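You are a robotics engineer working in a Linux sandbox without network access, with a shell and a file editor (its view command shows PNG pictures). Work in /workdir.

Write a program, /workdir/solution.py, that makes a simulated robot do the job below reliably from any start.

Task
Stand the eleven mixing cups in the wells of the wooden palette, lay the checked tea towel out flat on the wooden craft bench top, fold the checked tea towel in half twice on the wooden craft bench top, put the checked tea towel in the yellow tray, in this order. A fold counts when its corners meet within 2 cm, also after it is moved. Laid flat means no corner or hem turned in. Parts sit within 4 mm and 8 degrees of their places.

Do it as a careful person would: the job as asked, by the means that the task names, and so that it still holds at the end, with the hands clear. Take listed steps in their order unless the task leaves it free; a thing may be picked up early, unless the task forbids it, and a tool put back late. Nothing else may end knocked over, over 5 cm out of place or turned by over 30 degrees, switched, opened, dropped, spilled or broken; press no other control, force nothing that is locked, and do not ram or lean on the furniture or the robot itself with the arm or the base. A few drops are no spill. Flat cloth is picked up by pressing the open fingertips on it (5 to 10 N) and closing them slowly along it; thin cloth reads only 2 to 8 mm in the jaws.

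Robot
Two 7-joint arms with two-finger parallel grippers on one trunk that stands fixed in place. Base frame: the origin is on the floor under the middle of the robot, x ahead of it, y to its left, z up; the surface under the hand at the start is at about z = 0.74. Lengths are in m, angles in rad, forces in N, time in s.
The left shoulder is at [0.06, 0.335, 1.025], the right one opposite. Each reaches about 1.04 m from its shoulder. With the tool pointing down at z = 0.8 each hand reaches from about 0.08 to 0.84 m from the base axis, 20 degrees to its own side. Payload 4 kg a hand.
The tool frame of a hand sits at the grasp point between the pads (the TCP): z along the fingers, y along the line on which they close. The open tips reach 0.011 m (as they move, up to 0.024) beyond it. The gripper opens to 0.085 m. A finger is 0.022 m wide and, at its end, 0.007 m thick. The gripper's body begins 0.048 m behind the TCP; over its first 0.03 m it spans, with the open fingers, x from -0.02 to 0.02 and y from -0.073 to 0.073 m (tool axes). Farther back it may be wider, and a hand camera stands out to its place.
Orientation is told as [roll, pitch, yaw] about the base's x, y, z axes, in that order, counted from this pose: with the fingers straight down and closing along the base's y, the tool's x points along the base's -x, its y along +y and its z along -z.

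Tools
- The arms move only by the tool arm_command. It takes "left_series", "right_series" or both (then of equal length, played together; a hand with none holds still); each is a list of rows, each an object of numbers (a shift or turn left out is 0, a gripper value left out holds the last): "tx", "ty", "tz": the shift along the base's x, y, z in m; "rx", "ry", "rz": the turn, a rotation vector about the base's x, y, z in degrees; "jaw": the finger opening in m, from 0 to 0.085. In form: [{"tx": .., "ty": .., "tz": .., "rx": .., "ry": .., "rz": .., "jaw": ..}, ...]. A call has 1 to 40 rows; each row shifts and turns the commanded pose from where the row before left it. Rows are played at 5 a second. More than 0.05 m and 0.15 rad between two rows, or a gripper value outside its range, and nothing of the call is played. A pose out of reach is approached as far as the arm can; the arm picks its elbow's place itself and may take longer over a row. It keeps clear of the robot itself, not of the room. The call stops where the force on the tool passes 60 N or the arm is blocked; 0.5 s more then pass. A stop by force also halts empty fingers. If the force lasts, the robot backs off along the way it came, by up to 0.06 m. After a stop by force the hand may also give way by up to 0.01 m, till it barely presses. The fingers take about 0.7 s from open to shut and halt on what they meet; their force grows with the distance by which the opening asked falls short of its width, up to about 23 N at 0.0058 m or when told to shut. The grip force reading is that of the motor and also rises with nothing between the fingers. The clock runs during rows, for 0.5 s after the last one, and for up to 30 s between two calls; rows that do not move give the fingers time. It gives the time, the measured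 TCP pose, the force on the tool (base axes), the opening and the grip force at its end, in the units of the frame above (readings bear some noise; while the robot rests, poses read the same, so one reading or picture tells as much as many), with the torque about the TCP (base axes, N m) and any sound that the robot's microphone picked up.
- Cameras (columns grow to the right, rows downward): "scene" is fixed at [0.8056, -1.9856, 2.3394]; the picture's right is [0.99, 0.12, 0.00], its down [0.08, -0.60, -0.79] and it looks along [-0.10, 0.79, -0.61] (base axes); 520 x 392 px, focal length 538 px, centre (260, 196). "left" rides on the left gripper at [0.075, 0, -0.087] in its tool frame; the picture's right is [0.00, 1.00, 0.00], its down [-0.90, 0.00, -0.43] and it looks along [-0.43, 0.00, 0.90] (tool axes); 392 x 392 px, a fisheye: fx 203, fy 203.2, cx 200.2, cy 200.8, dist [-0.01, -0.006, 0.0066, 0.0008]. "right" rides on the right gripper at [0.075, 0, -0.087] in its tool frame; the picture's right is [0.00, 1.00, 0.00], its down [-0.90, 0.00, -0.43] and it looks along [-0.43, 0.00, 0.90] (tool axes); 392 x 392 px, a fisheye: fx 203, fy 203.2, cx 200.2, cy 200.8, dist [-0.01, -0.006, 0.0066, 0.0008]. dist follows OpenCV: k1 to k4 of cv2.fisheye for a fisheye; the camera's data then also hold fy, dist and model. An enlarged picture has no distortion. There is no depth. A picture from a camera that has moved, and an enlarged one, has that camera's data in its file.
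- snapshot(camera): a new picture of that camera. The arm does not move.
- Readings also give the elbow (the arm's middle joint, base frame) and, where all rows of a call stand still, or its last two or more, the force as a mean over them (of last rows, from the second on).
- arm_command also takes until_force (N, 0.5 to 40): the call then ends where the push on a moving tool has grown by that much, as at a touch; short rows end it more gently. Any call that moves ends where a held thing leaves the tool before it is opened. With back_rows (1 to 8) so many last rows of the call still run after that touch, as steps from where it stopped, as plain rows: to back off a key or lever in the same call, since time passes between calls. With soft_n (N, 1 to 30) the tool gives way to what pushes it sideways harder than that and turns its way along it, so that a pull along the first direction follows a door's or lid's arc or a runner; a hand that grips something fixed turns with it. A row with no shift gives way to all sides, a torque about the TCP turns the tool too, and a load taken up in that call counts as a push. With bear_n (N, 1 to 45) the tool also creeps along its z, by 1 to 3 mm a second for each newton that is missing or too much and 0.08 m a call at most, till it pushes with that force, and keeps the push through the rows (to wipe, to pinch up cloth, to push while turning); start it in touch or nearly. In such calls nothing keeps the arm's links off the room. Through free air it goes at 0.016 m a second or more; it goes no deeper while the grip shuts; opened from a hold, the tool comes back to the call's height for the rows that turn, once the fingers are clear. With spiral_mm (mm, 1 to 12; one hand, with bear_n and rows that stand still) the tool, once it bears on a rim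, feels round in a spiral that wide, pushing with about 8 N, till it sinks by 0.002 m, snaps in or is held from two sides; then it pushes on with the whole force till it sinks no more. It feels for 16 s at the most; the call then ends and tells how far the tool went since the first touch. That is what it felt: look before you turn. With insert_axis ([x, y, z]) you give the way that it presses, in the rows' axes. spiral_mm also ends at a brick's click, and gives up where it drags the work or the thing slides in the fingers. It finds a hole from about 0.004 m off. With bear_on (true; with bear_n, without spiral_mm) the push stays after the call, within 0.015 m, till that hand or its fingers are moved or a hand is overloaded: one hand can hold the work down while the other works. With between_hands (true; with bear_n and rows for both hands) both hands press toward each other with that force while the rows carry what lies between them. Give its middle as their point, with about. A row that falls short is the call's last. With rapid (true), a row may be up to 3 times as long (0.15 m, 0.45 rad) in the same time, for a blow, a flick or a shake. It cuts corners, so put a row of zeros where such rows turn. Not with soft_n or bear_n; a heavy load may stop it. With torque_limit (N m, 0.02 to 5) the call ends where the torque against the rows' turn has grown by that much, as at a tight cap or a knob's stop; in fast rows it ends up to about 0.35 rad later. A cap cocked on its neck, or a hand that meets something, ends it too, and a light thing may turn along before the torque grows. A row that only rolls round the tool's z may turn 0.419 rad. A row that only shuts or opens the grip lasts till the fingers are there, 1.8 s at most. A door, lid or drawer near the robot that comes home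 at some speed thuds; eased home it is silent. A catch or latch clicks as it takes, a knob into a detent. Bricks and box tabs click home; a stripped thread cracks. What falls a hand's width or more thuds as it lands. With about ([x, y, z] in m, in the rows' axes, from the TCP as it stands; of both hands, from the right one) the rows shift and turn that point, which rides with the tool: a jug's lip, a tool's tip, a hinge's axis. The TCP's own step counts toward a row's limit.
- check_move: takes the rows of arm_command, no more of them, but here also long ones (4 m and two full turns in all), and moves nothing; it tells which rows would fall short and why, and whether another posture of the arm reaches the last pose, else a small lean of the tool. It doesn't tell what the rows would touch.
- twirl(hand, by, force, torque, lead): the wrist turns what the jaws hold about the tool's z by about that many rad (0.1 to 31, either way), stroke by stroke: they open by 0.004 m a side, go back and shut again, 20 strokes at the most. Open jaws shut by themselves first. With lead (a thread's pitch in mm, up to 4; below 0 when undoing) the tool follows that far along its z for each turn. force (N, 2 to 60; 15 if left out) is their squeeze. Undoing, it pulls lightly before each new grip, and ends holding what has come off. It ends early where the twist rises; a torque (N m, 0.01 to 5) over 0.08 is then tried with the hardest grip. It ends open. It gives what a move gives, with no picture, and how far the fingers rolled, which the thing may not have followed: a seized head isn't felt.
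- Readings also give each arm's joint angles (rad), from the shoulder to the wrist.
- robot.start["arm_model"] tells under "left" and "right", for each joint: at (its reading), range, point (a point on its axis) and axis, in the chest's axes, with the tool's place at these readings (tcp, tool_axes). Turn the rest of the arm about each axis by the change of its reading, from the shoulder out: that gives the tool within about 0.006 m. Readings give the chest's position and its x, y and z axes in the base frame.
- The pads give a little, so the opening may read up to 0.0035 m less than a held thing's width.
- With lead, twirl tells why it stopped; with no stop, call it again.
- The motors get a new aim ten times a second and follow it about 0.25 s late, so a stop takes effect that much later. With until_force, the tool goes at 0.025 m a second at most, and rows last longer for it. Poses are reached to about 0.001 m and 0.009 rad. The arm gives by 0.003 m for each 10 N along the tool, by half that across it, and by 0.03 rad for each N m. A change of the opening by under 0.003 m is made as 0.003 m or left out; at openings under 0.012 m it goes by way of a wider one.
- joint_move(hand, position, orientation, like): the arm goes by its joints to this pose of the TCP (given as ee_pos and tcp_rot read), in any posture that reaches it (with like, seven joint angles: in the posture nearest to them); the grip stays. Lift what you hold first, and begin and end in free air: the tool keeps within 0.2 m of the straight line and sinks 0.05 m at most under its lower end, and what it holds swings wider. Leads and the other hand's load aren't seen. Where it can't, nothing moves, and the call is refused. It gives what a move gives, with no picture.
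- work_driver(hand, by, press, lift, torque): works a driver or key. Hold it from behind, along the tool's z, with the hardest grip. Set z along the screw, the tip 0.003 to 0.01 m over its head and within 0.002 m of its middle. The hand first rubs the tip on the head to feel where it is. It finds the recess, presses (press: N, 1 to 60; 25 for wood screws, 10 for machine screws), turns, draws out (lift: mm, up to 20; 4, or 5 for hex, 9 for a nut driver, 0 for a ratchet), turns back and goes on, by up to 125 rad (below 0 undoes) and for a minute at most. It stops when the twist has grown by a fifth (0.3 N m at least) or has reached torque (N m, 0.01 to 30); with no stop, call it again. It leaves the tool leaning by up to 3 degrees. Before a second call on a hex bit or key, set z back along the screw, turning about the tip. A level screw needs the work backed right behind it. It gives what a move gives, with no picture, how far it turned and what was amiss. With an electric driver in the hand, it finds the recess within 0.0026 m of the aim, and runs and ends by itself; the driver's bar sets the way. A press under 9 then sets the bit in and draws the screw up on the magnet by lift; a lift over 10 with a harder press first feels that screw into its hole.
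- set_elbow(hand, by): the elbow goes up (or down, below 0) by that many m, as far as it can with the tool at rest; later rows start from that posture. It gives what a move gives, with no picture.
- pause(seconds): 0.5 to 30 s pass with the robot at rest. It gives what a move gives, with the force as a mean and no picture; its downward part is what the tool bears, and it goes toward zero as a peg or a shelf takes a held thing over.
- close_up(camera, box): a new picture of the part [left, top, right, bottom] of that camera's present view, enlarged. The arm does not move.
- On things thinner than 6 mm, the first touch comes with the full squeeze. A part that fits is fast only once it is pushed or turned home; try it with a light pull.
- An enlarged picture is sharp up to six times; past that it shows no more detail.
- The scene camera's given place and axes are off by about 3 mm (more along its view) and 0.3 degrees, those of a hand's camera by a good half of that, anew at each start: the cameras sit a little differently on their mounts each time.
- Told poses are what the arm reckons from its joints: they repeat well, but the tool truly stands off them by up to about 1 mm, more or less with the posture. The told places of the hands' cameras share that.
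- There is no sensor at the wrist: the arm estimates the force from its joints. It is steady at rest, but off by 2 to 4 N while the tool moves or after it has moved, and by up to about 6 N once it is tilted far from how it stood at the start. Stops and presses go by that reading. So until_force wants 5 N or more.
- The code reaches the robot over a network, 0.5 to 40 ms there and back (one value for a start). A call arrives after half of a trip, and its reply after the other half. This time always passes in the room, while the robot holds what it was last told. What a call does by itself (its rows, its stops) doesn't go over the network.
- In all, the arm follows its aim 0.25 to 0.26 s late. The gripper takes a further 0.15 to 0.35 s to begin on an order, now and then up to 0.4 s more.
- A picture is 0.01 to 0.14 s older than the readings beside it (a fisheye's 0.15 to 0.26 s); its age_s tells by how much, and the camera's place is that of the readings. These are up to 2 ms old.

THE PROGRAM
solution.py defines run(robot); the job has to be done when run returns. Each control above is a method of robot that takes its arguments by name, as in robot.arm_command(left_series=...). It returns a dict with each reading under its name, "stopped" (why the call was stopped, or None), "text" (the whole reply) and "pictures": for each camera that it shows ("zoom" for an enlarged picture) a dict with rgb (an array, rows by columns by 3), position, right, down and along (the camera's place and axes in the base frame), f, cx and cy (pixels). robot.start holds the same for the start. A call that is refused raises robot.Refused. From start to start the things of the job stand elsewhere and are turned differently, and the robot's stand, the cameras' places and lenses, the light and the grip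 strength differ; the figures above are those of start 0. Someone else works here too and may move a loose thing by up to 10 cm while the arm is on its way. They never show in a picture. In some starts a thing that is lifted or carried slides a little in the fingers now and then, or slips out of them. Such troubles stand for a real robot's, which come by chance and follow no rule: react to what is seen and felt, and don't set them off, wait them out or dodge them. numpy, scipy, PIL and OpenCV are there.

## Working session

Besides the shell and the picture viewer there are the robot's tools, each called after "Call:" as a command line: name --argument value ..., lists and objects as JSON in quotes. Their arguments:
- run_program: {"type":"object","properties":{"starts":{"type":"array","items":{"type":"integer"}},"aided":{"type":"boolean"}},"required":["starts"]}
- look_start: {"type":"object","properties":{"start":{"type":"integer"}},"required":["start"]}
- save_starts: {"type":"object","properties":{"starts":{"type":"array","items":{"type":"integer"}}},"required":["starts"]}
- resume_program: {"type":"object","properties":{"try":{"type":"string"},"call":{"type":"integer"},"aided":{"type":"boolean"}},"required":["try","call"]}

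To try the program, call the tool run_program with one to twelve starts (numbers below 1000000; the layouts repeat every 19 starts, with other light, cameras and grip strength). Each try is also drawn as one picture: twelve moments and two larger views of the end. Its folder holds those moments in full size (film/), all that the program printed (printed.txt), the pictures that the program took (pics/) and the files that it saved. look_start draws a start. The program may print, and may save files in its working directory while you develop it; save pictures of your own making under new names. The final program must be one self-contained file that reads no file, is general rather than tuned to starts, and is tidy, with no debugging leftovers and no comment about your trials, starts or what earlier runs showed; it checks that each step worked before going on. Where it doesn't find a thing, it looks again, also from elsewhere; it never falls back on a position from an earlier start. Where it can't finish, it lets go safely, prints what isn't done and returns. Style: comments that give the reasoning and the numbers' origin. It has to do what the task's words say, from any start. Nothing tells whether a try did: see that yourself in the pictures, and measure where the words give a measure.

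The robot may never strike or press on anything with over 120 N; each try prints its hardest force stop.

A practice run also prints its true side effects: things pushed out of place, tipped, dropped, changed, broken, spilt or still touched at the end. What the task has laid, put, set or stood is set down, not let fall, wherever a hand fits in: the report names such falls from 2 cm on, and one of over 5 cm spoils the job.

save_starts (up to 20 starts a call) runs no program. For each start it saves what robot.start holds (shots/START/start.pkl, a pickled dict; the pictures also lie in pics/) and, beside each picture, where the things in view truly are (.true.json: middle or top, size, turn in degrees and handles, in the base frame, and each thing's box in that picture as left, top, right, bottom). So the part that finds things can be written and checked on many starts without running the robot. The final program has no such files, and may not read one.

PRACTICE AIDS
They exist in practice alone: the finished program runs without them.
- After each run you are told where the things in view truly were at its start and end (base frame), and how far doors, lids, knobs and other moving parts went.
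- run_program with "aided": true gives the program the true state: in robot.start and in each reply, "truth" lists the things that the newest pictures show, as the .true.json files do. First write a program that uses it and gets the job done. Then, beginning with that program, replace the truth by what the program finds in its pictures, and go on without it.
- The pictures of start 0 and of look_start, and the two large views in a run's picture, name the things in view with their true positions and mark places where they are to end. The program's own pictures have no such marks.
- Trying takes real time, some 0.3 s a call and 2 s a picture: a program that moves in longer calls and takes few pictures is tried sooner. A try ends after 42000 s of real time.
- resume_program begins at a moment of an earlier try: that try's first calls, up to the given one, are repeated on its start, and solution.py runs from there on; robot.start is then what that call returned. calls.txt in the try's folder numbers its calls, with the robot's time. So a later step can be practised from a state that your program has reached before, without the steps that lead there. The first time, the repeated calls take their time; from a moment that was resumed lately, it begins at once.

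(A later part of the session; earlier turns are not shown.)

```bash
cd /workdir; cat src/p7*
```

```text
# ----------------------------------------------------------------------------------------
# Handling the towel
# ----------------------------------------------------------------------------------------

PINCH_FORCE = 9       # the upper end of the 5 to 10 N that flat cloth wants
PLEAT_OPENING = 0.04  # a narrower pinch raises too little cloth, a wider one bunches it
CORNER_INSET = 0.035  # a corner pinched within 2.5 cm of its point may stay creased for good
LEAST_SPAN = 0.21     # at 0.185 m the two cameras touch
LEAST_CLEARANCE = 0.015
HEM_FLAP = 0.052      # from the hem to the inner finger; the outer one is just on the cloth


@dataclass
class Lane:
    """The free strip of bench between the board and the tray."""
    edge_x: float
    right_y: float
    tray: Rectangle

    @property
    def left_y(self):
        return self.tray.corners[:, 1].min()

    @property
    def middle(self):
        return np.array([self.place(TOWEL_LENGTH)[0], (self.right_y + self.left_y) / 2])

    def place(self, depth):
        """Where the flat towel's centre belongs if it measures `depth` along x: clear of the
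        bench's edge and the robot, within reach of upright hands, and next to the board."""
        spare = (TOWEL_LENGTH - depth) / 4
        return np.array([max(self.edge_x + 0.025, 0.36) + spare + depth / 2,
                         self.right_y + 0.04 + TOWEL_LENGTH / 2])

    def has_room(self, point):
        """Whether a finger can come down here, on the bench or in the tray."""
        in_lane = self.right_y + 0.01 < point[1] < self.left_y + 0.1 and point[0] > self.edge_x + 0.008
        from_tray = self.tray.outside(point)
        return from_tray < -0.018 or (in_lane and from_tray > 0.015)


@dataclass
class Grip:
    """Where a hand pinches up a pleat."""
    hand: str
    point: np.ndarray
    along: np.ndarray   # the pleat's direction; the cloth hangs straight if it faces the other hand
    inward: np.ndarray  # from the hem into the cloth; zero where there is no hem to go by
    opening: float
    flap: float = 0.0   # the cloth between the hem and the inner finger
    heading: float = None  # if the hand is to keep it; else it turns to face the other hand
    lean: int = 0       # towards the heading, as far as the reach allows
    top: float = 0.0    # how high the cloth may be piled there
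    travel: tuple = (0.0, 0.0)  # how far it is to slide, for which it needs reach too

    @classmethod
    def on_hem(cls, hand, hem_point, along, cloth_point, opening, flap):
        """One finger behind the other as seen from the hem."""
        inward = np.sign(cross(along, cloth_point - hem_point)) * direction(bearing(along) + 90)
        return cls(hand, hem_point + (flap - opening / 2) * inward, along, inward, opening, flap)

    @classmethod
    def on_tip(cls, hand, tip, inward, depth=0.055, opening=0.055):
        """Crosswise, this far in from a tip. Wide open, it takes hold of any number of layers."""
        return cls(hand, tip.point + depth * inward, inward, np.zeros(2), opening, top=0.1 * depth)

    @classmethod
    def on_corner(cls, hand, corner, inset):
        if not corner.real:
            return cls.on_tip(hand, corner, corner.inward, 0.05)
        along, across = corner.hems
        return cls.on_hem(hand, corner.point + inset * along, along, corner.point + across,
                          PLEAT_OPENING, HEM_FLAP)

    def fingers(self):
        """Where the two open tips come down."""
        out = (self.opening + FINGER_THICKNESS) / 2 * direction(bearing(self.along) + 90)
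        return self.point + [out, -out]

    def headings(self):
        """The heading for pinching, and the one that turns the pleat to the other hand. The
        camera goes on the inner side unless the wrist's range of 175 degrees forbids it."""
        if self.heading is not None:
            return self.heading, self.heading
        for flip in (0, 180):
            facing = (flip - 90) * SIDE[self.hand]
            heading = wrap(bearing(self.along) + flip, facing)
            if abs(heading - azimuth(self.hand, self.point)) < 155:
                break
        return heading, facing

    def pose(self, height):
        """With the open tips this high over the bench. Both tips must press alike, so the hand
        may lean only about the line on which they close."""
        heading = self.headings()[0]
        for lean in sorted(range(-30, 35, 5), key=lambda lean: abs(lean - self.lean)):
            z = BENCH_Z + height + FINGER_WIDTH / 2 * abs(direction(lean)[1])
            pose = tool_pose(at_height(self.point, z), heading, lean, offset=(0, 0, tip_length(self.opening)))
            if in_reach(self.hand, pose) and in_reach(self.hand, shifted(pose, *self.travel)):
                return pose
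        raise Trouble(f"the {self.hand} hand cannot pinch at {np.round(self.point, 2)}")


class Ridge:
    """A pleat right across the towel, which both hands move as one piece and lay along a way."""

    def __init__(self, grips, way):
        self.grips, self.way = grips, way
        self.middle = (grips[0].point + grips[1].point) / 2
        # It turns square to the way; in doubt so that the left hand comes to the left.
        angle = wrap(bearing(grips[0].point - grips[1].point), 90)
        self.turn = wrap(bearing(way) + 90, 90 + 0.7 * (angle - 90), 180) - angle

    def pose(self, grip, middle, height, tilt=0.0, turned=1.0):
        """At a station: the middle between the fingertips, their height, how far the crest is
        tilted forwards, and how much of the turn is made."""
        turn = Rotation.from_euler("z", turned * self.turn, degrees=True)
        roll = Rotation.from_rotvec(tilt * np.cross(UP, at_height(self.way, 0)), degrees=True)
        axes = (roll * turn).as_matrix() @ tool_axes(tool_pose(np.zeros(3), grip.heading, grip.lean))
        corner = FINGER_WIDTH / 2 * abs(axes[2, 0])
        tip = at_height(middle, BENCH_Z + height + corner) + turn.apply(at_height(grip.point - self.middle, 0))
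        return pose_of(tip - axes @ SHUT_TIP, axes, grip.heading + turned * self.turn)

    def paths(self, stations):
        return {grip.hand: [self.pose(grip, *station) for station in stations] for grip in self.grips}

    def can_follow(self, stations):
        """The last joint ends at 175 degrees, and it must spin where the wrist is nearly straight."""
        for station in stations:
            poses = {grip.hand: self.pose(grip, *station) for grip in self.grips}
            bends, twists = np.transpose([wrist_angles(hand, pose) for hand, pose in poses.items()])
            if bends.min() < 10 or np.abs(twists).max() > 155 or clearance(poses) < LEAST_CLEARANCE \
                    or not all(in_reach(hand, pose) for hand, pose in poses.items()):
                return False
        return True


class ClothHands:
    """What the hands can do with the towel."""

    def __init__(self, eyes, lane):
        self.eyes, self.arms, self.lane = eyes, eyes.arms, lane
        self.held = {}
        self.track = lane.middle[1]  # the y between the hands while they hold the towel spread
        self.drawn = None  # the way in which it was drawn out, if one hand put it down last

    def rest(self, hand):
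        self.arms.move({hand: resting_pose(hand, -90 * SIDE[hand])}, rapid=True)

    def look(self, spot=None, height=0.43, z=CLOTH_Z):
        """A sharp top view of the whole towel, which is searched for if it is not at the spot.
        The right camera is the calibrated one, but only the left one gets over the tray."""
        lane = self.lane
        search = [lane.middle, lane.tray.centre, lane.middle - [0, 0.3], lane.middle + [0.2, 0]]
        spot = search.pop(0) if spot is None else spot
        for centred in (False, True):
            view = None
            while view is None:
                hand = "left" if spot[1] > lane.left_y - 0.05 else "right"
                hand = OTHER[hand] if hand in self.held else hand
                poses = {hand: viewing_pose(hand, spot, height, -90 * SIDE[hand])}
                if not self.held:
                    poses[OTHER[hand]] = resting_pose(OTHER[hand], 90 * SIDE[hand])
                self.arms.move(poses, jaw=JAW_MAX, rapid=True)
                pictures = [self.eyes.snapshot(hand)]
                try:
                    view = TowelView(pictures, (lane.edge_x - 0.02, spot[1] - 0.4),
                                     (1.0, spot[1] + 0.4), lane.edge_x)
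                except OutOfSight:
                    if self.held or not search:
                        raise
                    spot = search.pop(0)
            low, high = view.edge.min(axis=0) - 0.025, view.edge.max(axis=0) + 0.025
            if self.held or centred or not view.cut_off.any():
                break
            spot = (low + high + view.edge[view.cut_off].mean(axis=0)) / 3
        pictures += self.eyes.tiles(hand, low, high, z)
        view = TowelView(pictures, low, high, lane.edge_x, z)
        dev_towel(view, pictures, lane)  # DEV
        return view

    def can_pinch(self, grips, onward=None):
        """Whether the hands can take these grips, and go on along paths."""
        try:
            paths = {grip.hand: [grip.pose(0.09), grip.pose(0.0)] for grip in grips}
        except Trouble:
            return False
        poses = {hand: self.arms.aim[hand] for hand in self.held}
        poses.update({hand: path[-1] for hand, path in paths.items()})
        if len(poses) == 2 and clearance(poses) < LEAST_CLEARANCE:
            return False
        for hand, path in (onward or {}).items():
            paths[hand] += path
        fingers = np.vstack([grip.fingers() for grip in grips])
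        return all(map(self.lane.has_room, fingers)) and self.arms.can_move(paths)

    def approach(self, grips):
        self.arms.move({grip.hand: grip.pose(0.09) for grip in grips}, rapid=True,
                       jaw={grip.hand: grip.opening for grip in grips})
        self.arms.move({grip.hand: [grip.pose(grip.top + height) for height in (0.025, 0.012, 0.005)]
                        for grip in grips})

    def slide(self, grips, *shifts):
        """Press the open tips on the cloth and slide it: it clings to them better than to the
        bench. Each of the shifts holds one vector for each grip, counted from its start."""
        self.approach(grips)
        hands = [grip.hand for grip in grips]
        self.arms.set_jaws(hands, *[grips[0].opening] * 3, bear_n=6)
        self.arms.move({hand: [shifted(self.arms.aim[hand], *shift) for shift in path]
                        for hand, *path in zip(hands, *shifts)}, step=0.015, bear_n=6)
        log('slid', [self.arms.force(h) for h in hands])  # DEV
        self.arms.shift(hands, z=0.08)

    def press_tip(self, corner):
        """Stroke the shut fingers outwards over a corner whose tip stands up, and press it down."""
        hand = "left" if corner.point[1] > self.lane.middle[1] else "right"
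        grip = Grip(hand, corner.point + 0.032 * corner.inward, direction(bearing(corner.inward) + 90),
                    np.zeros(2), 0.0, travel=-0.024 * corner.inward)
        log('== press', corner.point)  # DEV
        self.rest(OTHER[hand])
        if self.can_pinch([grip]):
            self.approach([grip])
            self.arms.shift([hand], *grip.travel, step=0.006)
            self.arms.set_jaws([hand], 0, 0, 0, bear_n=6)
            log('pressed', self.arms.force(hand), self.tip(hand))  # DEV
            self.arms.shift([hand], z=0.08)

    def pinch(self, grips):
        """Press the open tips on the cloth and shut them slowly. At a hem the hand moves inward
        as they shut, so that the inner finger stands still and pins the towel where it lies."""
        arms = self.arms
        self.approach(grips)
        steps = round(max(grip.opening for grip in grips) / 0.005)
        pressing = 6 + round(max(grip.top for grip in grips) / 0.003)  # it creeps 3 mm a row
        series = {}
        for grip in grips:
            widths = np.linspace(grip.opening, 0, steps + 1)[1:]
            # A row without any shift would wait a second for the fingers.
            shift = at_height(grip.inward * grip.opening / 2 / steps, -0.0001)
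            closing = [dict(zip(ROW_KEYS, shift.tolist()), jaw=width) for width in widths.tolist()]
            series[f"{grip.hand}_series"] = [{"jaw": grip.opening}] * pressing + closing + [{"jaw": 0}] * 3
        stopped = arms.call("arm_command", **series, bear_n=PINCH_FORCE)["stopped"]
        for grip in grips:
            arms.resync(grip.hand)
            self.held[grip.hand] = grip
        log('pinched', [(g.hand, g.point, arms.opening(g.hand), arms.force(g.hand), arms.aim[g.hand][2]) for g in grips])  # DEV
        if stopped:
            self.let_go(grip.hand for grip in grips)
            raise Slipped(stopped)
        self.check_hold(0.0013)
        arms.shift([grip.hand for grip in grips], z=0.02, step=0.011)
        log('  lifted', [arms.opening(g.hand) for g in grips])  # DEV
        self.check_hold(0.0013)
        self.drawn = np.zeros(2)

    def check_hold(self, least=0.0005, hands=None):
        """Two layers keep the jaws 1.5 mm or more apart; empty, they read 0."""
        for hand in hands or self.held:
            if self.arms.opening(hand) < least:
                raise Slipped(f"the {hand} hand holds no cloth")

    def let_go(self, hands):
        hands = list(hands)
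        self.arms.set_jaws(hands, 0.055)
        for hand in hands:
            self.held.pop(hand, None)
        self.arms.shift(hands, z=0.08, step=0.025)

    def holding_pose(self, hand, xy, height):
        return reaching_pose(hand, at_height(xy, BENCH_Z + height), self.held[hand].headings()[1], SHUT_TIP)

    def side_by_side(self, span, *stations):
        """Paths of both hands, a span apart, through stations given as (x, height)."""
        return {hand: [self.holding_pose(hand, (x, self.track + SIDE[hand] * span / 2), height)
                       for x, height in stations] for hand in HANDS}

    def plan_ridge(self, ends, opening, way, stations):
        """How to hold a ridge at its two ends: with the hands as upright as they can be if they
        are to take it through the stations without touching each other."""
        for leans in sorted(itertools.product(range(0, 40, 10), repeat=2), key=np.linalg.norm):
            for order, flips in itertools.product((1, -1), itertools.product((1, -1), repeat=2)):
                grips = []
                for hand, point, lean, flip in zip(HANDS, ends[::order], leans, flips):
                    along = flip * unit(np.mean(ends, axis=0) - point)
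                    heading = wrap(bearing(along), azimuth(hand, point))
                    grips.append(Grip(hand, point, along, np.zeros(2), opening, heading=heading, lean=flip * lean))
                ridge = Ridge(grips, way)
                if ridge.can_follow([(ridge.middle, 0, 0, 0), *stations]) \
                        and self.can_pinch(grips, ridge.paths(stations)):
                    log('  ridge', [(g.hand, g.point, round(g.heading), g.lean) for g in grips])  # DEV
                    return ridge
        raise Trouble("the two hands find no room on the towel")

    def clamp(self, ridge, stations):
        """Take a fold by its faces. The stations lead from above it down to the bench in front
        of it, on till it lies between the fingers, and on while they shut."""
        arms, opening = self.arms, ridge.grips[0].opening
        arms.move(ridge.paths(stations[:1]), jaw=opening, rapid=True)
        arms.move(ridge.paths(stations[1:-2]), step=0.008)
        hand_shot(arms, 'left', 'in', (110, 150, 290, 330)); log_towel('in')  # DEV
        for station, width in zip(stations[-2:], (0.6 * opening, 0.2 * opening)):
            arms.move(ridge.paths([station]), jaw=width)
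        arms.set_jaws(HANDS, 0, 0)
        self.held = {grip.hand: grip for grip in ridge.grips}
        hand_shot(arms, 'left', 'shut', (110, 150, 290, 330)); log('clamped', [(arms.opening(h), arms.force(h)) for h in HANDS]); log_towel('shut')  # DEV
        self.check_hold(0.0013)

    def carry(self, ridge, stations):
        self.arms.move(ridge.paths(stations), step=0.02)
        log('  tips', [self.tip(h) for h in self.held], [self.arms.opening(h) for h in self.held]); log_towel('carried')  # DEV
        self.check_hold()

    def leave(self, ridge):
        """Open the jaws a little and draw them off forwards, so that the ridge tips over that way."""
        self.arms.set_jaws(HANDS, 0.03)
        self.held.clear()
        self.arms.move({hand: [shifted(self.arms.aim[hand], *ahead * ridge.way, up)
                               for ahead, up in ((0.04, 0.025), (0.06, 0.09))] for hand in HANDS}, step=0.015)

    def tip(self, hand):
        pose = self.arms.pose(hand)
        return pose[:3] + tool_axes(pose) @ SHUT_TIP

    def span(self):
        return np.linalg.norm(self.tip("left") - self.tip("right"))

    def diagonal(self, hand):
        """The far and the near end of a hand's longest way across the lane."""
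        side, y = SIDE[hand], self.lane.middle[1]
        return np.array([[0.74, y - 0.13 * side], [max(self.lane.edge_x + 0.03, 0.33), y + 0.22 * side]])

    def trail(self, hand):
        """Let the towel hang from one hand, so that a corner is lowest, and draw it across the
        lane on a shallow slope: friction rolls that corner out flat. Returns the way drawn."""
        start, end = self.diagonal(hand)
        clear = TOWEL_DIAGONAL + 0.01
        self.arms.move({hand: [self.holding_pose(hand, self.lane.middle, 0.3),
                               self.holding_pose(hand, start, clear)]})
        log_towel('hang')  # DEV
        self.arms.move({hand: [self.holding_pose(hand, start, clear - 0.06),
                               self.holding_pose(hand, (start + end) / 2, 0.28),
                               self.holding_pose(hand, end, 0.13)]}, step=0.035)
        self.check_hold()
        return start, end

    def put_down(self, hand):
        """Draw the towel out on the bench at its full length, and let go."""
        far, near = self.diagonal(hand)
        self.arms.move({hand: [self.holding_pose(hand, near, 0.34),
                               self.holding_pose(hand, far + 0.1 * (near - far), 0.03)]})
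        self.let_go([hand])
        self.drawn = unit(far - near)

    def hang(self, way, span):
        """Lift the towel clear with both hands, at the place from which it will be laid. The
        hands swing into line about their middle, so that they keep their distance."""
        middle = self.lane.middle[0]
        top = (middle - 0.24 if way > 0 else middle + 0.27, TOWEL_LENGTH)
        paths = self.side_by_side(span, (middle, 0.25), top)
        halfway = {hand: (self.arms.aim[hand] + paths[hand][0]) / 2 for hand in HANDS}
        apart = (halfway["left"] - halfway["right"])[:3]
        for hand in HANDS:
            paths[hand].insert(0, shifted(halfway[hand], *SIDE[hand] * (span * unit(apart) - apart) / 2))
        self.arms.move(paths)
        self.check_hold()

    def stretch(self, way):
        """Hang the towel and draw it taut; returns a span at which it is just slack again."""
        self.hang(way, max(self.span() - 0.015, LEAST_SPAN))
        more = (TOWEL_DIAGONAL - self.span()) / 2
        self.arms.move({hand: self.holding_pose(hand, self.tip(hand)[:2] + [0, SIDE[hand] * more], TOWEL_LENGTH)
                        for hand in HANDS}, step=0.005, until_force=6)
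        log('  stretched', self.span(), self.arms.force('left'), self.arms.force('right')); log_towel()  # DEV
        self.check_hold()
        return max(self.span() - 0.012, LEAST_SPAN)

    def draw_over_edge(self, span, depth):
        """Let the lower hem hang 4 cm below the bench top and draw it up over the near edge,
        which catches and opens a tip that is tucked under too tightly to roll out."""
        edge, low = self.lane.edge_x, depth - HEM_FLAP - 0.045
        out = (edge - 0.028, low + 0.07)
        drawing = self.side_by_side(span, out, (out[0], low), (edge + 0.035, low), (edge + 0.15, low + 0.01))
        if self.arms.can_move(drawing):
            log('== edge')  # DEV
            self.arms.move(self.side_by_side(span, out), step=0.02)
            self.check_hold()
            self.arms.move(drawing, step=0.01)

    def lay(self, way, span, depth, end):
        """Lay down the towel, which hangs `depth` low, while the hands move to x = `end`: away
        from the robot (way 1) or towards it (way -1)."""
        start, _, z = self.tip("left")
        if all(grip.flap for grip in self.held.values()):  # going back a little spreads the flap
            last = [(end + way * 0.02, 0.028), (end + way * 0.01, 0.012), (end - way * 0.008, 0.004)]
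        else:  # a corner may dangle under a hand, and is not to be creased
            last = [(end - way * 0.03, 0.03), (end, 0.018)]
        self.arms.move(self.side_by_side(span, (start, min(depth - 0.02, z - BENCH_Z)), *last), step=0.03)
        log_towel('laid')  # DEV
        self.check_hold()
        self.let_go(HANDS)
```

```bash
cd /workdir; cat src/p8*
```

```text
# ----------------------------------------------------------------------------------------
# Spreading and folding
# ----------------------------------------------------------------------------------------

SMOOTHING = 0.07  # rolls out a hem that is tucked under by half of that
FOLD_DRAG = 0.10  # how much further the hands go than the hanging halves are long
PACKET_SIZE = (TOWEL_LENGTH / 2, TOWEL_WIDTH / 2)
FLAT_MISFIT = 0.18  # at a corner; one with its very tip turned in has 0.28 or more
CORNER_GAP = 0.0175  # the 2 cm allowed, less the error of measuring it
TIME_LIMIT = 2400   # s; the job takes about 850 s, and folding afresh 350 s more


def lies_flat(view, misfit):
    """Whether all of the towel shows, each corner has its pattern and each hem its full length."""
    if not view.is_open:
        return False
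    points = np.array([corner.point for corner in view.outer_corners])
    sides = np.sort(np.linalg.norm(np.roll(points, -1, axis=0) - points, axis=1))
    short = np.max(np.repeat([TOWEL_WIDTH, TOWEL_LENGTH], 2) - sides)
    log('sides', view.share, sides, [round(corner.misfit, 2) for corner in view.outer_corners])  # DEV
    return short < misfit / 20 and max(corner.misfit for corner in view.outer_corners) < misfit


def first_in_reach(hands, options):
    """The first set of grips that the hands can take."""
    return next(filter(hands.can_pinch, options), None)


def hem_grips(hem):
    """The ways to take a hem's ends with the arms uncrossed. For a hem that runs away from the
    robot, the arm on its side of the lane has the most room at the near end."""
    chord, middle = hem.ends[0].point - hem.ends[1].point, hem.ends[0].point + hem.ends[1].point
    order = 1 if chord[1] - 0.3 * np.sign(middle[1]) * chord[0] > 0 else -1
    # A short stretch ends before the corner, so that its second end needs no inset.
    insets = CORNER_INSET, np.clip(hem.length - CORNER_INSET - LEAST_SPAN, 0, CORNER_INSET)
    for step in (order, -order):
        grips = [Grip.on_corner(*hold) for hold in zip(HANDS, hem.ends[::step], insets[::step])]
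        apart = grips[0].point - grips[1].point
        if apart[1] > -0.3 * hem.length and np.linalg.norm(apart) > LEAST_SPAN - 0.005:
            yield grips


def way_to_lay(grips):
    """The way that leaves the same side of the towel up, so that the held hem falls forward."""
    left, right = grips
    return 1 if cross(left.point - right.point, left.inward + right.inward) > 0 else -1


def lay_by_hem(hands, hem, grips, over_edge=False):
    """Hung by one hem, the towel falls open, and it is then drawn on to the bench. All of it
    comes to lie flat but for the hem in the hands."""
    left, right = grips
    way = 1 if over_edge else way_to_lay(grips)
    span = max(np.linalg.norm(left.point - right.point) - 0.004, LEAST_SPAN)
    # Where the hands hold only a part of the hem, the rest needs room beyond its second end.
    rest_side = np.sign((hem.ends[1].point - hem.ends[0].point) @ (left.point - right.point))
    hands.track = hands.lane.place(TOWEL_WIDTH)[1] - rest_side * hem.flat * (TOWEL_LENGTH - hem.length) / 3
    log('== by hem', round(span,3), way, [(g.opening, g.flap) for g in grips])  # DEV
    hands.pinch(grips)
    if left.flap and right.flap:
        hands.hang(way, span)
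    else:  # a crumpled end may hide any length of hem
        span = hands.stretch(way)
    depth = TOWEL_WIDTH if span > TOWEL_WIDTH - 0.02 else TOWEL_LENGTH
    if over_edge:
        hands.draw_over_edge(span, depth)
    beyond = depth / 2 + SMOOTHING - max(left.flap, right.flap)
    hands.lay(way, span, depth, hands.lane.place(depth)[0] + way * beyond)


def lay_afresh(hands, view, misses, mendings):
    """Lay the towel by its best hem within reach, or after a miss by the next best; returns
    whether there is one. If it lay flat but for a corner, it goes over the bench's edge. A
    picture does not tell to which side a tip is turned in, so the sides take turns."""
    options = [(hem, grips) for hem in view.hems[misses % 3:] for grips in hem_grips(hem)]
    if view.is_open:
        options.sort(key=lambda option: (not view.is_whole(option[0]),
                                         way_to_lay(option[1]) != (-1) ** mendings))
    for hem, grips in options:
        if hands.can_pinch(grips):
            lay_by_hem(hands, hem, grips, view.is_open and view.is_whole(hem))
            return True
    return False


def smooth(hands, view, flat):
    """Slide a nearly flat towel by the hem that lies best, so that the opposite one trails and
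    rolls out; unlike a pinch, this leaves no crease. Returns whether it could be done."""
    if view.share < 0.62:
        return False
    for hem in view.hems:
        if not hem.flat or abs(hem.ends[0].hems[0][1]) < 0.9:
            continue
        breadth, depth = (TOWEL_LENGTH, TOWEL_WIDTH)[::1 if hem.length > 6.2 * CHECK else -1]
        along, across = hem.ends[0].hems
        square = np.array([[0, np.sign(along[1])], [np.sign(across[0]), 0]])
        goal = hands.lane.place(depth) - np.array([breadth, depth]) / 2 @ square
        if hem.length < breadth - 0.01:  # it must be laid again, which is easiest where it is
            goal[1] = hem.ends[0].point[1]
        pull = (hem.ends[0].point - goal) @ square[1]
        if flat and pull < 0:
            continue
        if not flat:
            goal -= max(SMOOTHING - 0.01 - pull, 0) * square[1]
        along = unit(hem.ends[1].point - hem.ends[0].point)
        turn = np.transpose([along, unit(across - across @ along * along)]) @ square
        grips = first_in_reach(hands, (
            [replace(grip, travel=goal + (grip.point - hem.ends[0].point) @ turn - grip.point)
             for grip in grips] for grips in hem_grips(hem)))
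        if grips and goal[0] > hands.lane.edge_x:
            log('== smooth', round(hem.length/CHECK,1), goal - hem.ends[0].point)  # DEV
            shifts = np.array([grip.travel for grip in grips])
            hands.slide(grips, shifts / 2 - 0.025 * square[0], shifts)
            return True
    return False


def take_heap(hands, view, misses):
    """By the tip that most likely is a corner, or after a miss by the next best."""
    def merit(tip):
        jut = tip.point - view.centre
        trailed = 0 if untouched else -jut @ hands.drawn
        return 0.3 * tip.real - 0.15 * tip.misfit + np.linalg.norm(jut) + trailed

    log('== unravel', misses)  # DEV
    # The heap as it was found hides its corners up to 6 cm in from its tips. A narrow pinch
    # takes only the top layer, so that the rest can fall open, but it may miss.
    untouched = hands.drawn is None
    opening = PLEAT_OPENING + 0.015 * (misses % 2)
    if not untouched and not misses: opening = dev_choice('tipw')  # DEV
    options = [[Grip.on_tip(hand, tip, unit(view.centre - tip.point), 0.09 if untouched else 0.05, opening)]
               for tip in sorted(view.corners, key=merit, reverse=True)
               for hand in (HANDS if tip.point[1] > view.centre[1] else HANDS[::-1])]
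    grips = first_in_reach(hands, options[misses % 6 // 2 * 2:] + options)
    if not grips:
        raise Trouble("no tip of the towel is within reach")
    hands.rest(OTHER[grips[0].hand])
    hands.pinch(grips)


def unravel(hands):
    """Make the towel in one hand show a hem. Its lowest point is a corner, and stretched
    between the hand and that corner it drops two more corners, with their hems. If it hangs
    too short for two hands, it is put down, to be taken by that corner next."""
    (first,) = hands.held
    start, end = hands.trail(first)
    try:
        tips = hands.look((start + end) / 2, 0.33).corners
    except OutOfSight:
        tips = []
    tips.sort(key=lambda tip: tip.point @ unit(end - start) - 0.05 * tip.real)
    options = [Grip.on_tip(OTHER[first], tip, tip.inward, 0.055 - 0.01 * tip.real) for tip in tips[:2]]
    grips = first_in_reach(hands, ([grip] for grip in options if np.linalg.norm(
        at_height(grip.point, BENCH_Z) - hands.tip(first)) > LEAST_SPAN))
    if grips:
        hands.pinch(grips)
        hands.track = hands.lane.middle[1]
        hands.lay(1, hands.stretch(1), TOWEL_WIDTH, hands.lane.middle[0] + 0.13)
    else:
        log('== short', len(tips))  # DEV
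        hands.rest(OTHER[first])
        hands.put_down(first)


def recover(hands):
    """After a failed step, free the hands. Returns whether the towel had to be put down."""
    for hand in sorted(hands.held, key=hands.arms.opening):
        if hands.arms.opening(hand) < 0.0005 or len(hands.held) == 2 or hands.tip(hand)[2] < BENCH_Z + 0.05:
            hands.let_go([hand])
    hanging = list(hands.held)
    for hand in hanging:
        hands.rest(OTHER[hand])
        hands.put_down(hand)
    for hand in filter(hands.arms.is_flipped, HANDS):
        log('FLIPPED', hand)  # DEV
        hands.arms.go_home(hand)
    return bool(hanging)


def spread(hands):
    """Get the towel flat and into its place, and return the view of it."""
    misses = slides = mendings = 0
    pressed = False
    while hands.arms.time < TIME_LIMIT and misses < 12:
        try:
            if recover(hands):
                misses = 0
            view = hands.look()
            raised = [corner for corner in view.corners
                      if corner.real and view.shortfall(corner.point) > 0.0045]
            if view.is_open and raised and not pressed:
                pressed = True
                for corner in raised:
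                    hands.press_tip(corner)
                continue
            # The very tip of a corner may keep a crease that no laying takes out.
            flat = lies_flat(view, FLAT_MISFIT + np.interp(mendings, [0, 5, 8], [0, 0.07, 0.2]))
            if flat:
                depth = sum(view.box.size) - view.box.leftward[1]
                if np.linalg.norm(view.centre - hands.lane.place(depth)) < 0.03 or slides > 2:
                    return view
            else: dev_budget()  # DEV
            slides += 1
            if (flat or slides <= 1 + view.is_open) and smooth(hands, view, flat):
                continue
            slides, pressed = 0, False
            if not lay_afresh(hands, view, misses, mendings):
                take_heap(hands, view, misses)
                unravel(hands)
            misses, mendings = 0, mendings + view.is_open
        except Trouble as trouble:
            report(trouble)
            misses += 1
    raise Trouble("the towel does not lie flat")


def strip_place(lane):
    """Where the middle of the first fold belongs: clear of the bench's edge and the board, and
    no further to the right than the left hand can bring the corners in the second fold."""
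    return np.array([max(lane.edge_x + 0.035, 0.385), max(lane.right_y + 0.033 + TOWEL_WIDTH / 2, -0.04)])


def fold_once(hands, sheet):
    """Lift the towel by its short centre line, so that its halves hang against each other, and
    lay them down together towards the robot. No hem is touched, and the pinched ridge becomes
    the fold. Returns the strip's top layer."""
    ends = np.array([sheet.find((TOWEL_LENGTH / 2, across)) for across in (0.04, TOWEL_WIDTH - 0.04)])
    way, hanging = direction(180), TOWEL_LENGTH / 2 - 0.4 * PLEAT_OPENING
    end = strip_place(hands.lane) - 0.017 * way  # the ridge tips forwards by that much
    start = end - (hanging + FOLD_DRAG) * way
    log('== fold 1', round(sheet.view.box.angle), (1000 * (ends - sheet.view.box.centre) @ sheet.axes[0]).round())  # DEV
    # It is turned square where both arms have reach to spare.
    line, turning = ends.mean(axis=0), end - 0.12 * way
    lifting = [(line + (0.15 + 0.85 * share) * (turning - line), hanging + 0.035, 0, share)
               for share in np.linspace(0, 1, 5)] + [(start, hanging + 0.035, 10)]
    # The way sets out shallow, so that the hems are brushed backwards as they touch and do not buckle.
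    laying = [(start + 0.02 * way, hanging + 0.006, 10), (start + 0.08 * way, hanging - 0.025, 10),
              (end - 0.05 * way, 0.03), (end - 0.03 * way, 0.018), (end, 0.018)]
    ridge = hands.plan_ridge(ends, PLEAT_OPENING, way, lifting + laying)
    hands.pinch(ridge.grips)
    hands.carry(ridge, lifting)
    hands.carry(ridge, laying)
    hands.leave(ridge)
    # The far half lies on top. Counted from its other end, a hem's pattern is reversed.
    senses = [np.sign(direction(bearing(axis) + ridge.turn) @ (-1, 1)) for axis in sheet.axes]
    return replace(sheet, stripes=sheet.stripes * senses, size=sheet.size / (2, 1))


def slanted(point, height, heading, lean, towards, opening=0.0):
    """The pose whose fingers lean towards a bearing, with the tip of the one on the left of the
    heading at a point, and its lowest edge at a height over the bench."""
    axes = tool_axes(tool_pose(np.zeros(3), heading, lean, towards))
    edge = np.abs(axes[2, :2]) @ (FINGER_WIDTH / 2, FINGER_THICKNESS)
    tip = (0.0, -opening / 2, tip_length(opening))
    return tool_pose(at_height(point, BENCH_Z + height + edge), heading, lean, towards, tip)


class PageTurn:
    """The second fold. A pinch from above would shift the two layers against each other, so the
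    hands take the strip's left edge by its faces and turn it over like a page."""

    def __init__(self, hands, view):
        self.hands, self.arms = hands, hands.arms
        self.near_left, self.far_left = view.square_corner(-1, 1), view.square_corner(1, 1)
        self.grips = {"left": self.far_left + (-0.026, -0.034), "right": self.near_left + (0.028, -0.024)}
        # The grips' mirror images, less what the cloth gains as it falls out of the jaws.
        self.goals = {"left": view.square_corner(1, -1) + (-0.029, 0.045),
                      "right": view.square_corner(-1, -1) + (0.017, 0.030)}
        # The roll of the right hand gives 8 mm of slack; with any more span the edge is taut.
        taut = self.goals["left"][0] - (self.grips["left"] - self.grips["right"])[0] - 0.005
        self.goals["right"][0] = max(self.goals["right"][0], taut)
        log('== fold 2', self.near_left, self.far_left, view.square_corner(-1, -1), view.square_corner(1, -1))  # DEV

    def raised(self, height):
        """The right hand's pose with the near left corner off the bench."""
        return slanted(self.grips["right"] - (0.008, 0), height, 90, 35, 0)

    def take_loop(self):
        """The first fold is a loop 1 cm high, so that one slanting finger gets under it."""
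        arms, opening = self.arms, 0.03

        def wedge(back, width, height=0.0005):
            lower_tip = self.grips["right"] - (back + width * direction(35)[0], 0)
            return slanted(lower_tip, height, 90, 35, 0, width)

        waiting = slanted(self.near_left + (0.12, 0.06), 0.07, 20, 40, -90, 0.06)
        arms.move({"left": waiting, "right": wedge(0.016, opening, 0.06)},
                  jaw={"left": 0.06, "right": opening}, rapid=True)
        arms.raise_elbow("left", 0.025)  # the slanting hand brings it further out than any other step
        arms.move({"right": [wedge(0.016, opening), wedge(0, opening)]}, step=0.008)
        for width in (0.6 * opening, 0.2 * opening):  # the lower finger stays on the bench
            arms.move({"right": wedge(0, width + 0.0024)}, jaw=width)
        arms.set_jaws(["right"], 0, 0)
        arms.move({"right": self.raised(0.041)}, step=0.012)
        log('  loop', arms.opening('right')); hand_shot(arms, 'left', 'lift', (100, 130, 340, 370))  # DEV
        self.hands.check_hold(0.0013, ["right"])

    def take_corners(self):
        """Only right below the other hand is the edge off the bench. There the left hand puts a
        finger in, and with that finger's low side ahead it ploughs along to the far corners."""
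        arms, grip = self.arms, self.grips["left"]
        inside = self.near_left + (0.025, -0.034)
        entry = [slanted(inside + shift, height, 42, 45, -95, 0.06) for shift, height in (
            ((0.03, 0.074), 0.03), ((0.004, 0.046), 0.002), ((0.0, 0.0), 0.002))]
        arms.move({"left": entry[:2]}, step=0.02)
        arms.move({"left": entry[2]}, step=0.01)
        hand_shot(arms, 'left', 'in', (90, 130, 330, 370)); log('  in', arms.force('left'), arms.force('right'))  # DEV
        first = inside + 0.055 * unit(grip - inside)
        arms.move({"left": slanted(first, 0.002, 15, 50, -90, 0.045), "right": self.raised(0.024)},
                  jaw={"left": [0.055, 0.05, 0.045]}, step=0.008)
        arms.move({"left": [slanted(grip - (back, 0), 0.002, heading, 50, -90, 0.03)
                            for back, heading in ((0.034, 10), (0.0, 0))]},
                  jaw=[0.04, 0.035, 0.03], step=0.008)
        hand_shot(arms, 'left', 'end', (90, 130, 330, 370))  # DEV
        widths = np.linspace(0.03, 0, 5)
        arms.move({"left": [slanted(grip, 0.002, 0, 50, -90, width) for width in widths]}, jaw=widths[1:])
        arms.set_jaws(["left"], 0)
        hand_shot(arms, 'left', 'shut', (90, 130, 330, 370)); log('  corners', [arms.opening(h) for h in HANDS]); log_towel()  # DEV
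        self.hands.check_hold(0.0013, HANDS)

    def turn_over(self):
        """The arc stays well under the page's width, or it would pull the lower half along. The
        right hand rolls round with the fold, and the left one ends as far over as it reaches."""
        def on_arc(hand, share):
            return self.grips[hand] + share * (self.goals[hand] - self.grips[hand])

        paths = {hand: [] for hand in HANDS}
        for share, height, left_lean, right_lean, right_heading in (
                (0.12, 0.045, 42, 25, 55), (0.5, 0.10, 20, 5, 0), (0.85, 0.055, 3, 5, -63), (1, 0.011, -5, 5, -90)):
            poses = [slanted(on_arc("left", share), height, 0, left_lean + more, -90) for more in range(0, 25, 5)]
            paths["left"].append(next((pose for pose in poses if in_reach("left", pose)), poses[-1]))
            paths["right"].append(slanted(on_arc("right", share), height + 0.005, right_heading, right_lean, 0))
        self.arms.move(paths, step=0.016)
        hand_shot(self.arms, 'left', 'over', (60, 80, 340, 360)); log('  over', [self.arms.opening(h) for h in HANDS], [self.arms.force(h) for h in HANDS]); log_towel()  # DEV

    def leave(self):
        """Each hand is drawn off outwards, which lays down the cloth that stood in its jaws."""
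        arms = self.arms
        arms.set_jaws(HANDS, 0.016)
        left = arms.aim["left"] + (0, 0, 0, 0, -6, 0)  # it leans, being at the end of its reach
        arms.move({"left": [shifted(left, y=-0.028, z=0.012), shifted(left, y=-0.033, z=0.1)],
                   "right": [shifted(arms.aim["right"], x=-0.035, z=0.012),
                             shifted(arms.aim["right"], x=-0.04, z=0.1)]}, step=0.012)
        arms.shift(["left"], y=0.15, z=0.1)
        self.hands.rest("left")

    def back_out(self):
        """After a miss, each hand draws its fingers out the way they point, the left one first."""
        arms = self.arms
        for hand in HANDS:
            back = shifted(arms.aim[hand], *-0.06 * tool_axes(arms.aim[hand])[:, 2])
            arms.move({hand: [shifted(arms.aim[hand], z=0.006)] * 4 + [back]},
                      jaw=max(arms.opening(hand), 0.016), step=0.01)
            arms.shift([hand], y=0.1 * (hand == "left"), z=0.06)
        self.hands.rest("left")


def fold_again(hands, strip):
    """Check the first fold and make the second. Returns the packet's top layer."""
    middle = strip_place(hands.lane) + (TOWEL_LENGTH / 4, 0)
    for _ in range(3):
        strip = strip.seen_in(hands.look(middle, 0.33, CLOTH_Z + LAYER))
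        if not strip.fills_its_size() or strip.least_gap() > CORNER_GAP:
            raise Trouble("the corners of the first fold do not meet")
        if np.linalg.norm(strip.view.centre - middle) > 0.03 or abs(strip.axes[1, 0]) > 0.14:
            raise Trouble("the once folded towel is out of its place")
        turn = PageTurn(hands, strip.view)
        try:
            turn.take_loop()
            turn.take_corners()
            turn.turn_over()
        except Trouble as trouble:
            report(trouble)
            turn.back_out()
            continue
        turn.leave()
        # The corner that is now on top is the one diagonally opposite to the strip's.
        packet = replace(strip, stripes=-strip.stripes, size=strip.size / (1, 2))
        return packet.seen_in(hands.look(middle - (0, TOWEL_WIDTH / 4), 0.3, CLOTH_Z + 3 * LAYER))
    raise Trouble("the hands do not get hold of the folded edge")


def put_in_tray(hands, view):
    """Take the folded towel by its last fold and draw it low over the rim of the tray, which
    stands next to it: if it hung, its inner layers could slide out. That fold is a loop 2 cm
    high, and tilted fingers get under it and over it, where a pinch would shift the layers."""
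    way, extent = view.box.leftward
    edge, tilt, opening = view.box.centre + extent / 2 * way, 35, 0.03
    log('== carry')  # DEV
    cosine, sine = direction(tilt)

    def wedge(depth, width, height=0.0):
        """The station with the upper fingertips this far in from the edge, the lower ones on the bench."""
        return edge - (depth - width / 2 * cosine) * way, height + (FINGER_THICKNESS + width / 2) * sine, tilt

    depth = 0.03
    taking = [wedge(0.012, opening, 0.06), wedge(0.012, opening),
              *(wedge(depth, share * opening) for share in (1.0, 0.65, 0.3))]
    end = hands.lane.tray.centre + (PACKET_SIZE[1] / 2 - 0.02) * way
    # Upright hands slacken the upper layers, which then ride on the lowest one.
    drawing = [(taking[-1][0], 0.016, 0), (edge, 0.05, 0), (end - 0.08 * way, 0.05, -5),
               (end - 0.02 * way, 0.03, -15), (end, 0.019, -15)]
    ends = edge + (PACKET_SIZE[0] / 2 - 0.033) * np.outer([1, -1], direction(bearing(way) - 90))
    ridge = hands.plan_ridge(ends, opening, way, taking + drawing)
    hands.clamp(ridge, taking)
    hands.carry(ridge, drawing[:3]); hand_shot(hands.arms, 'left', 'over', (70, 100, 330, 360)); drawing = drawing[3:]  # DEV
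    hands.carry(ridge, drawing)
    hands.leave(ridge)
```

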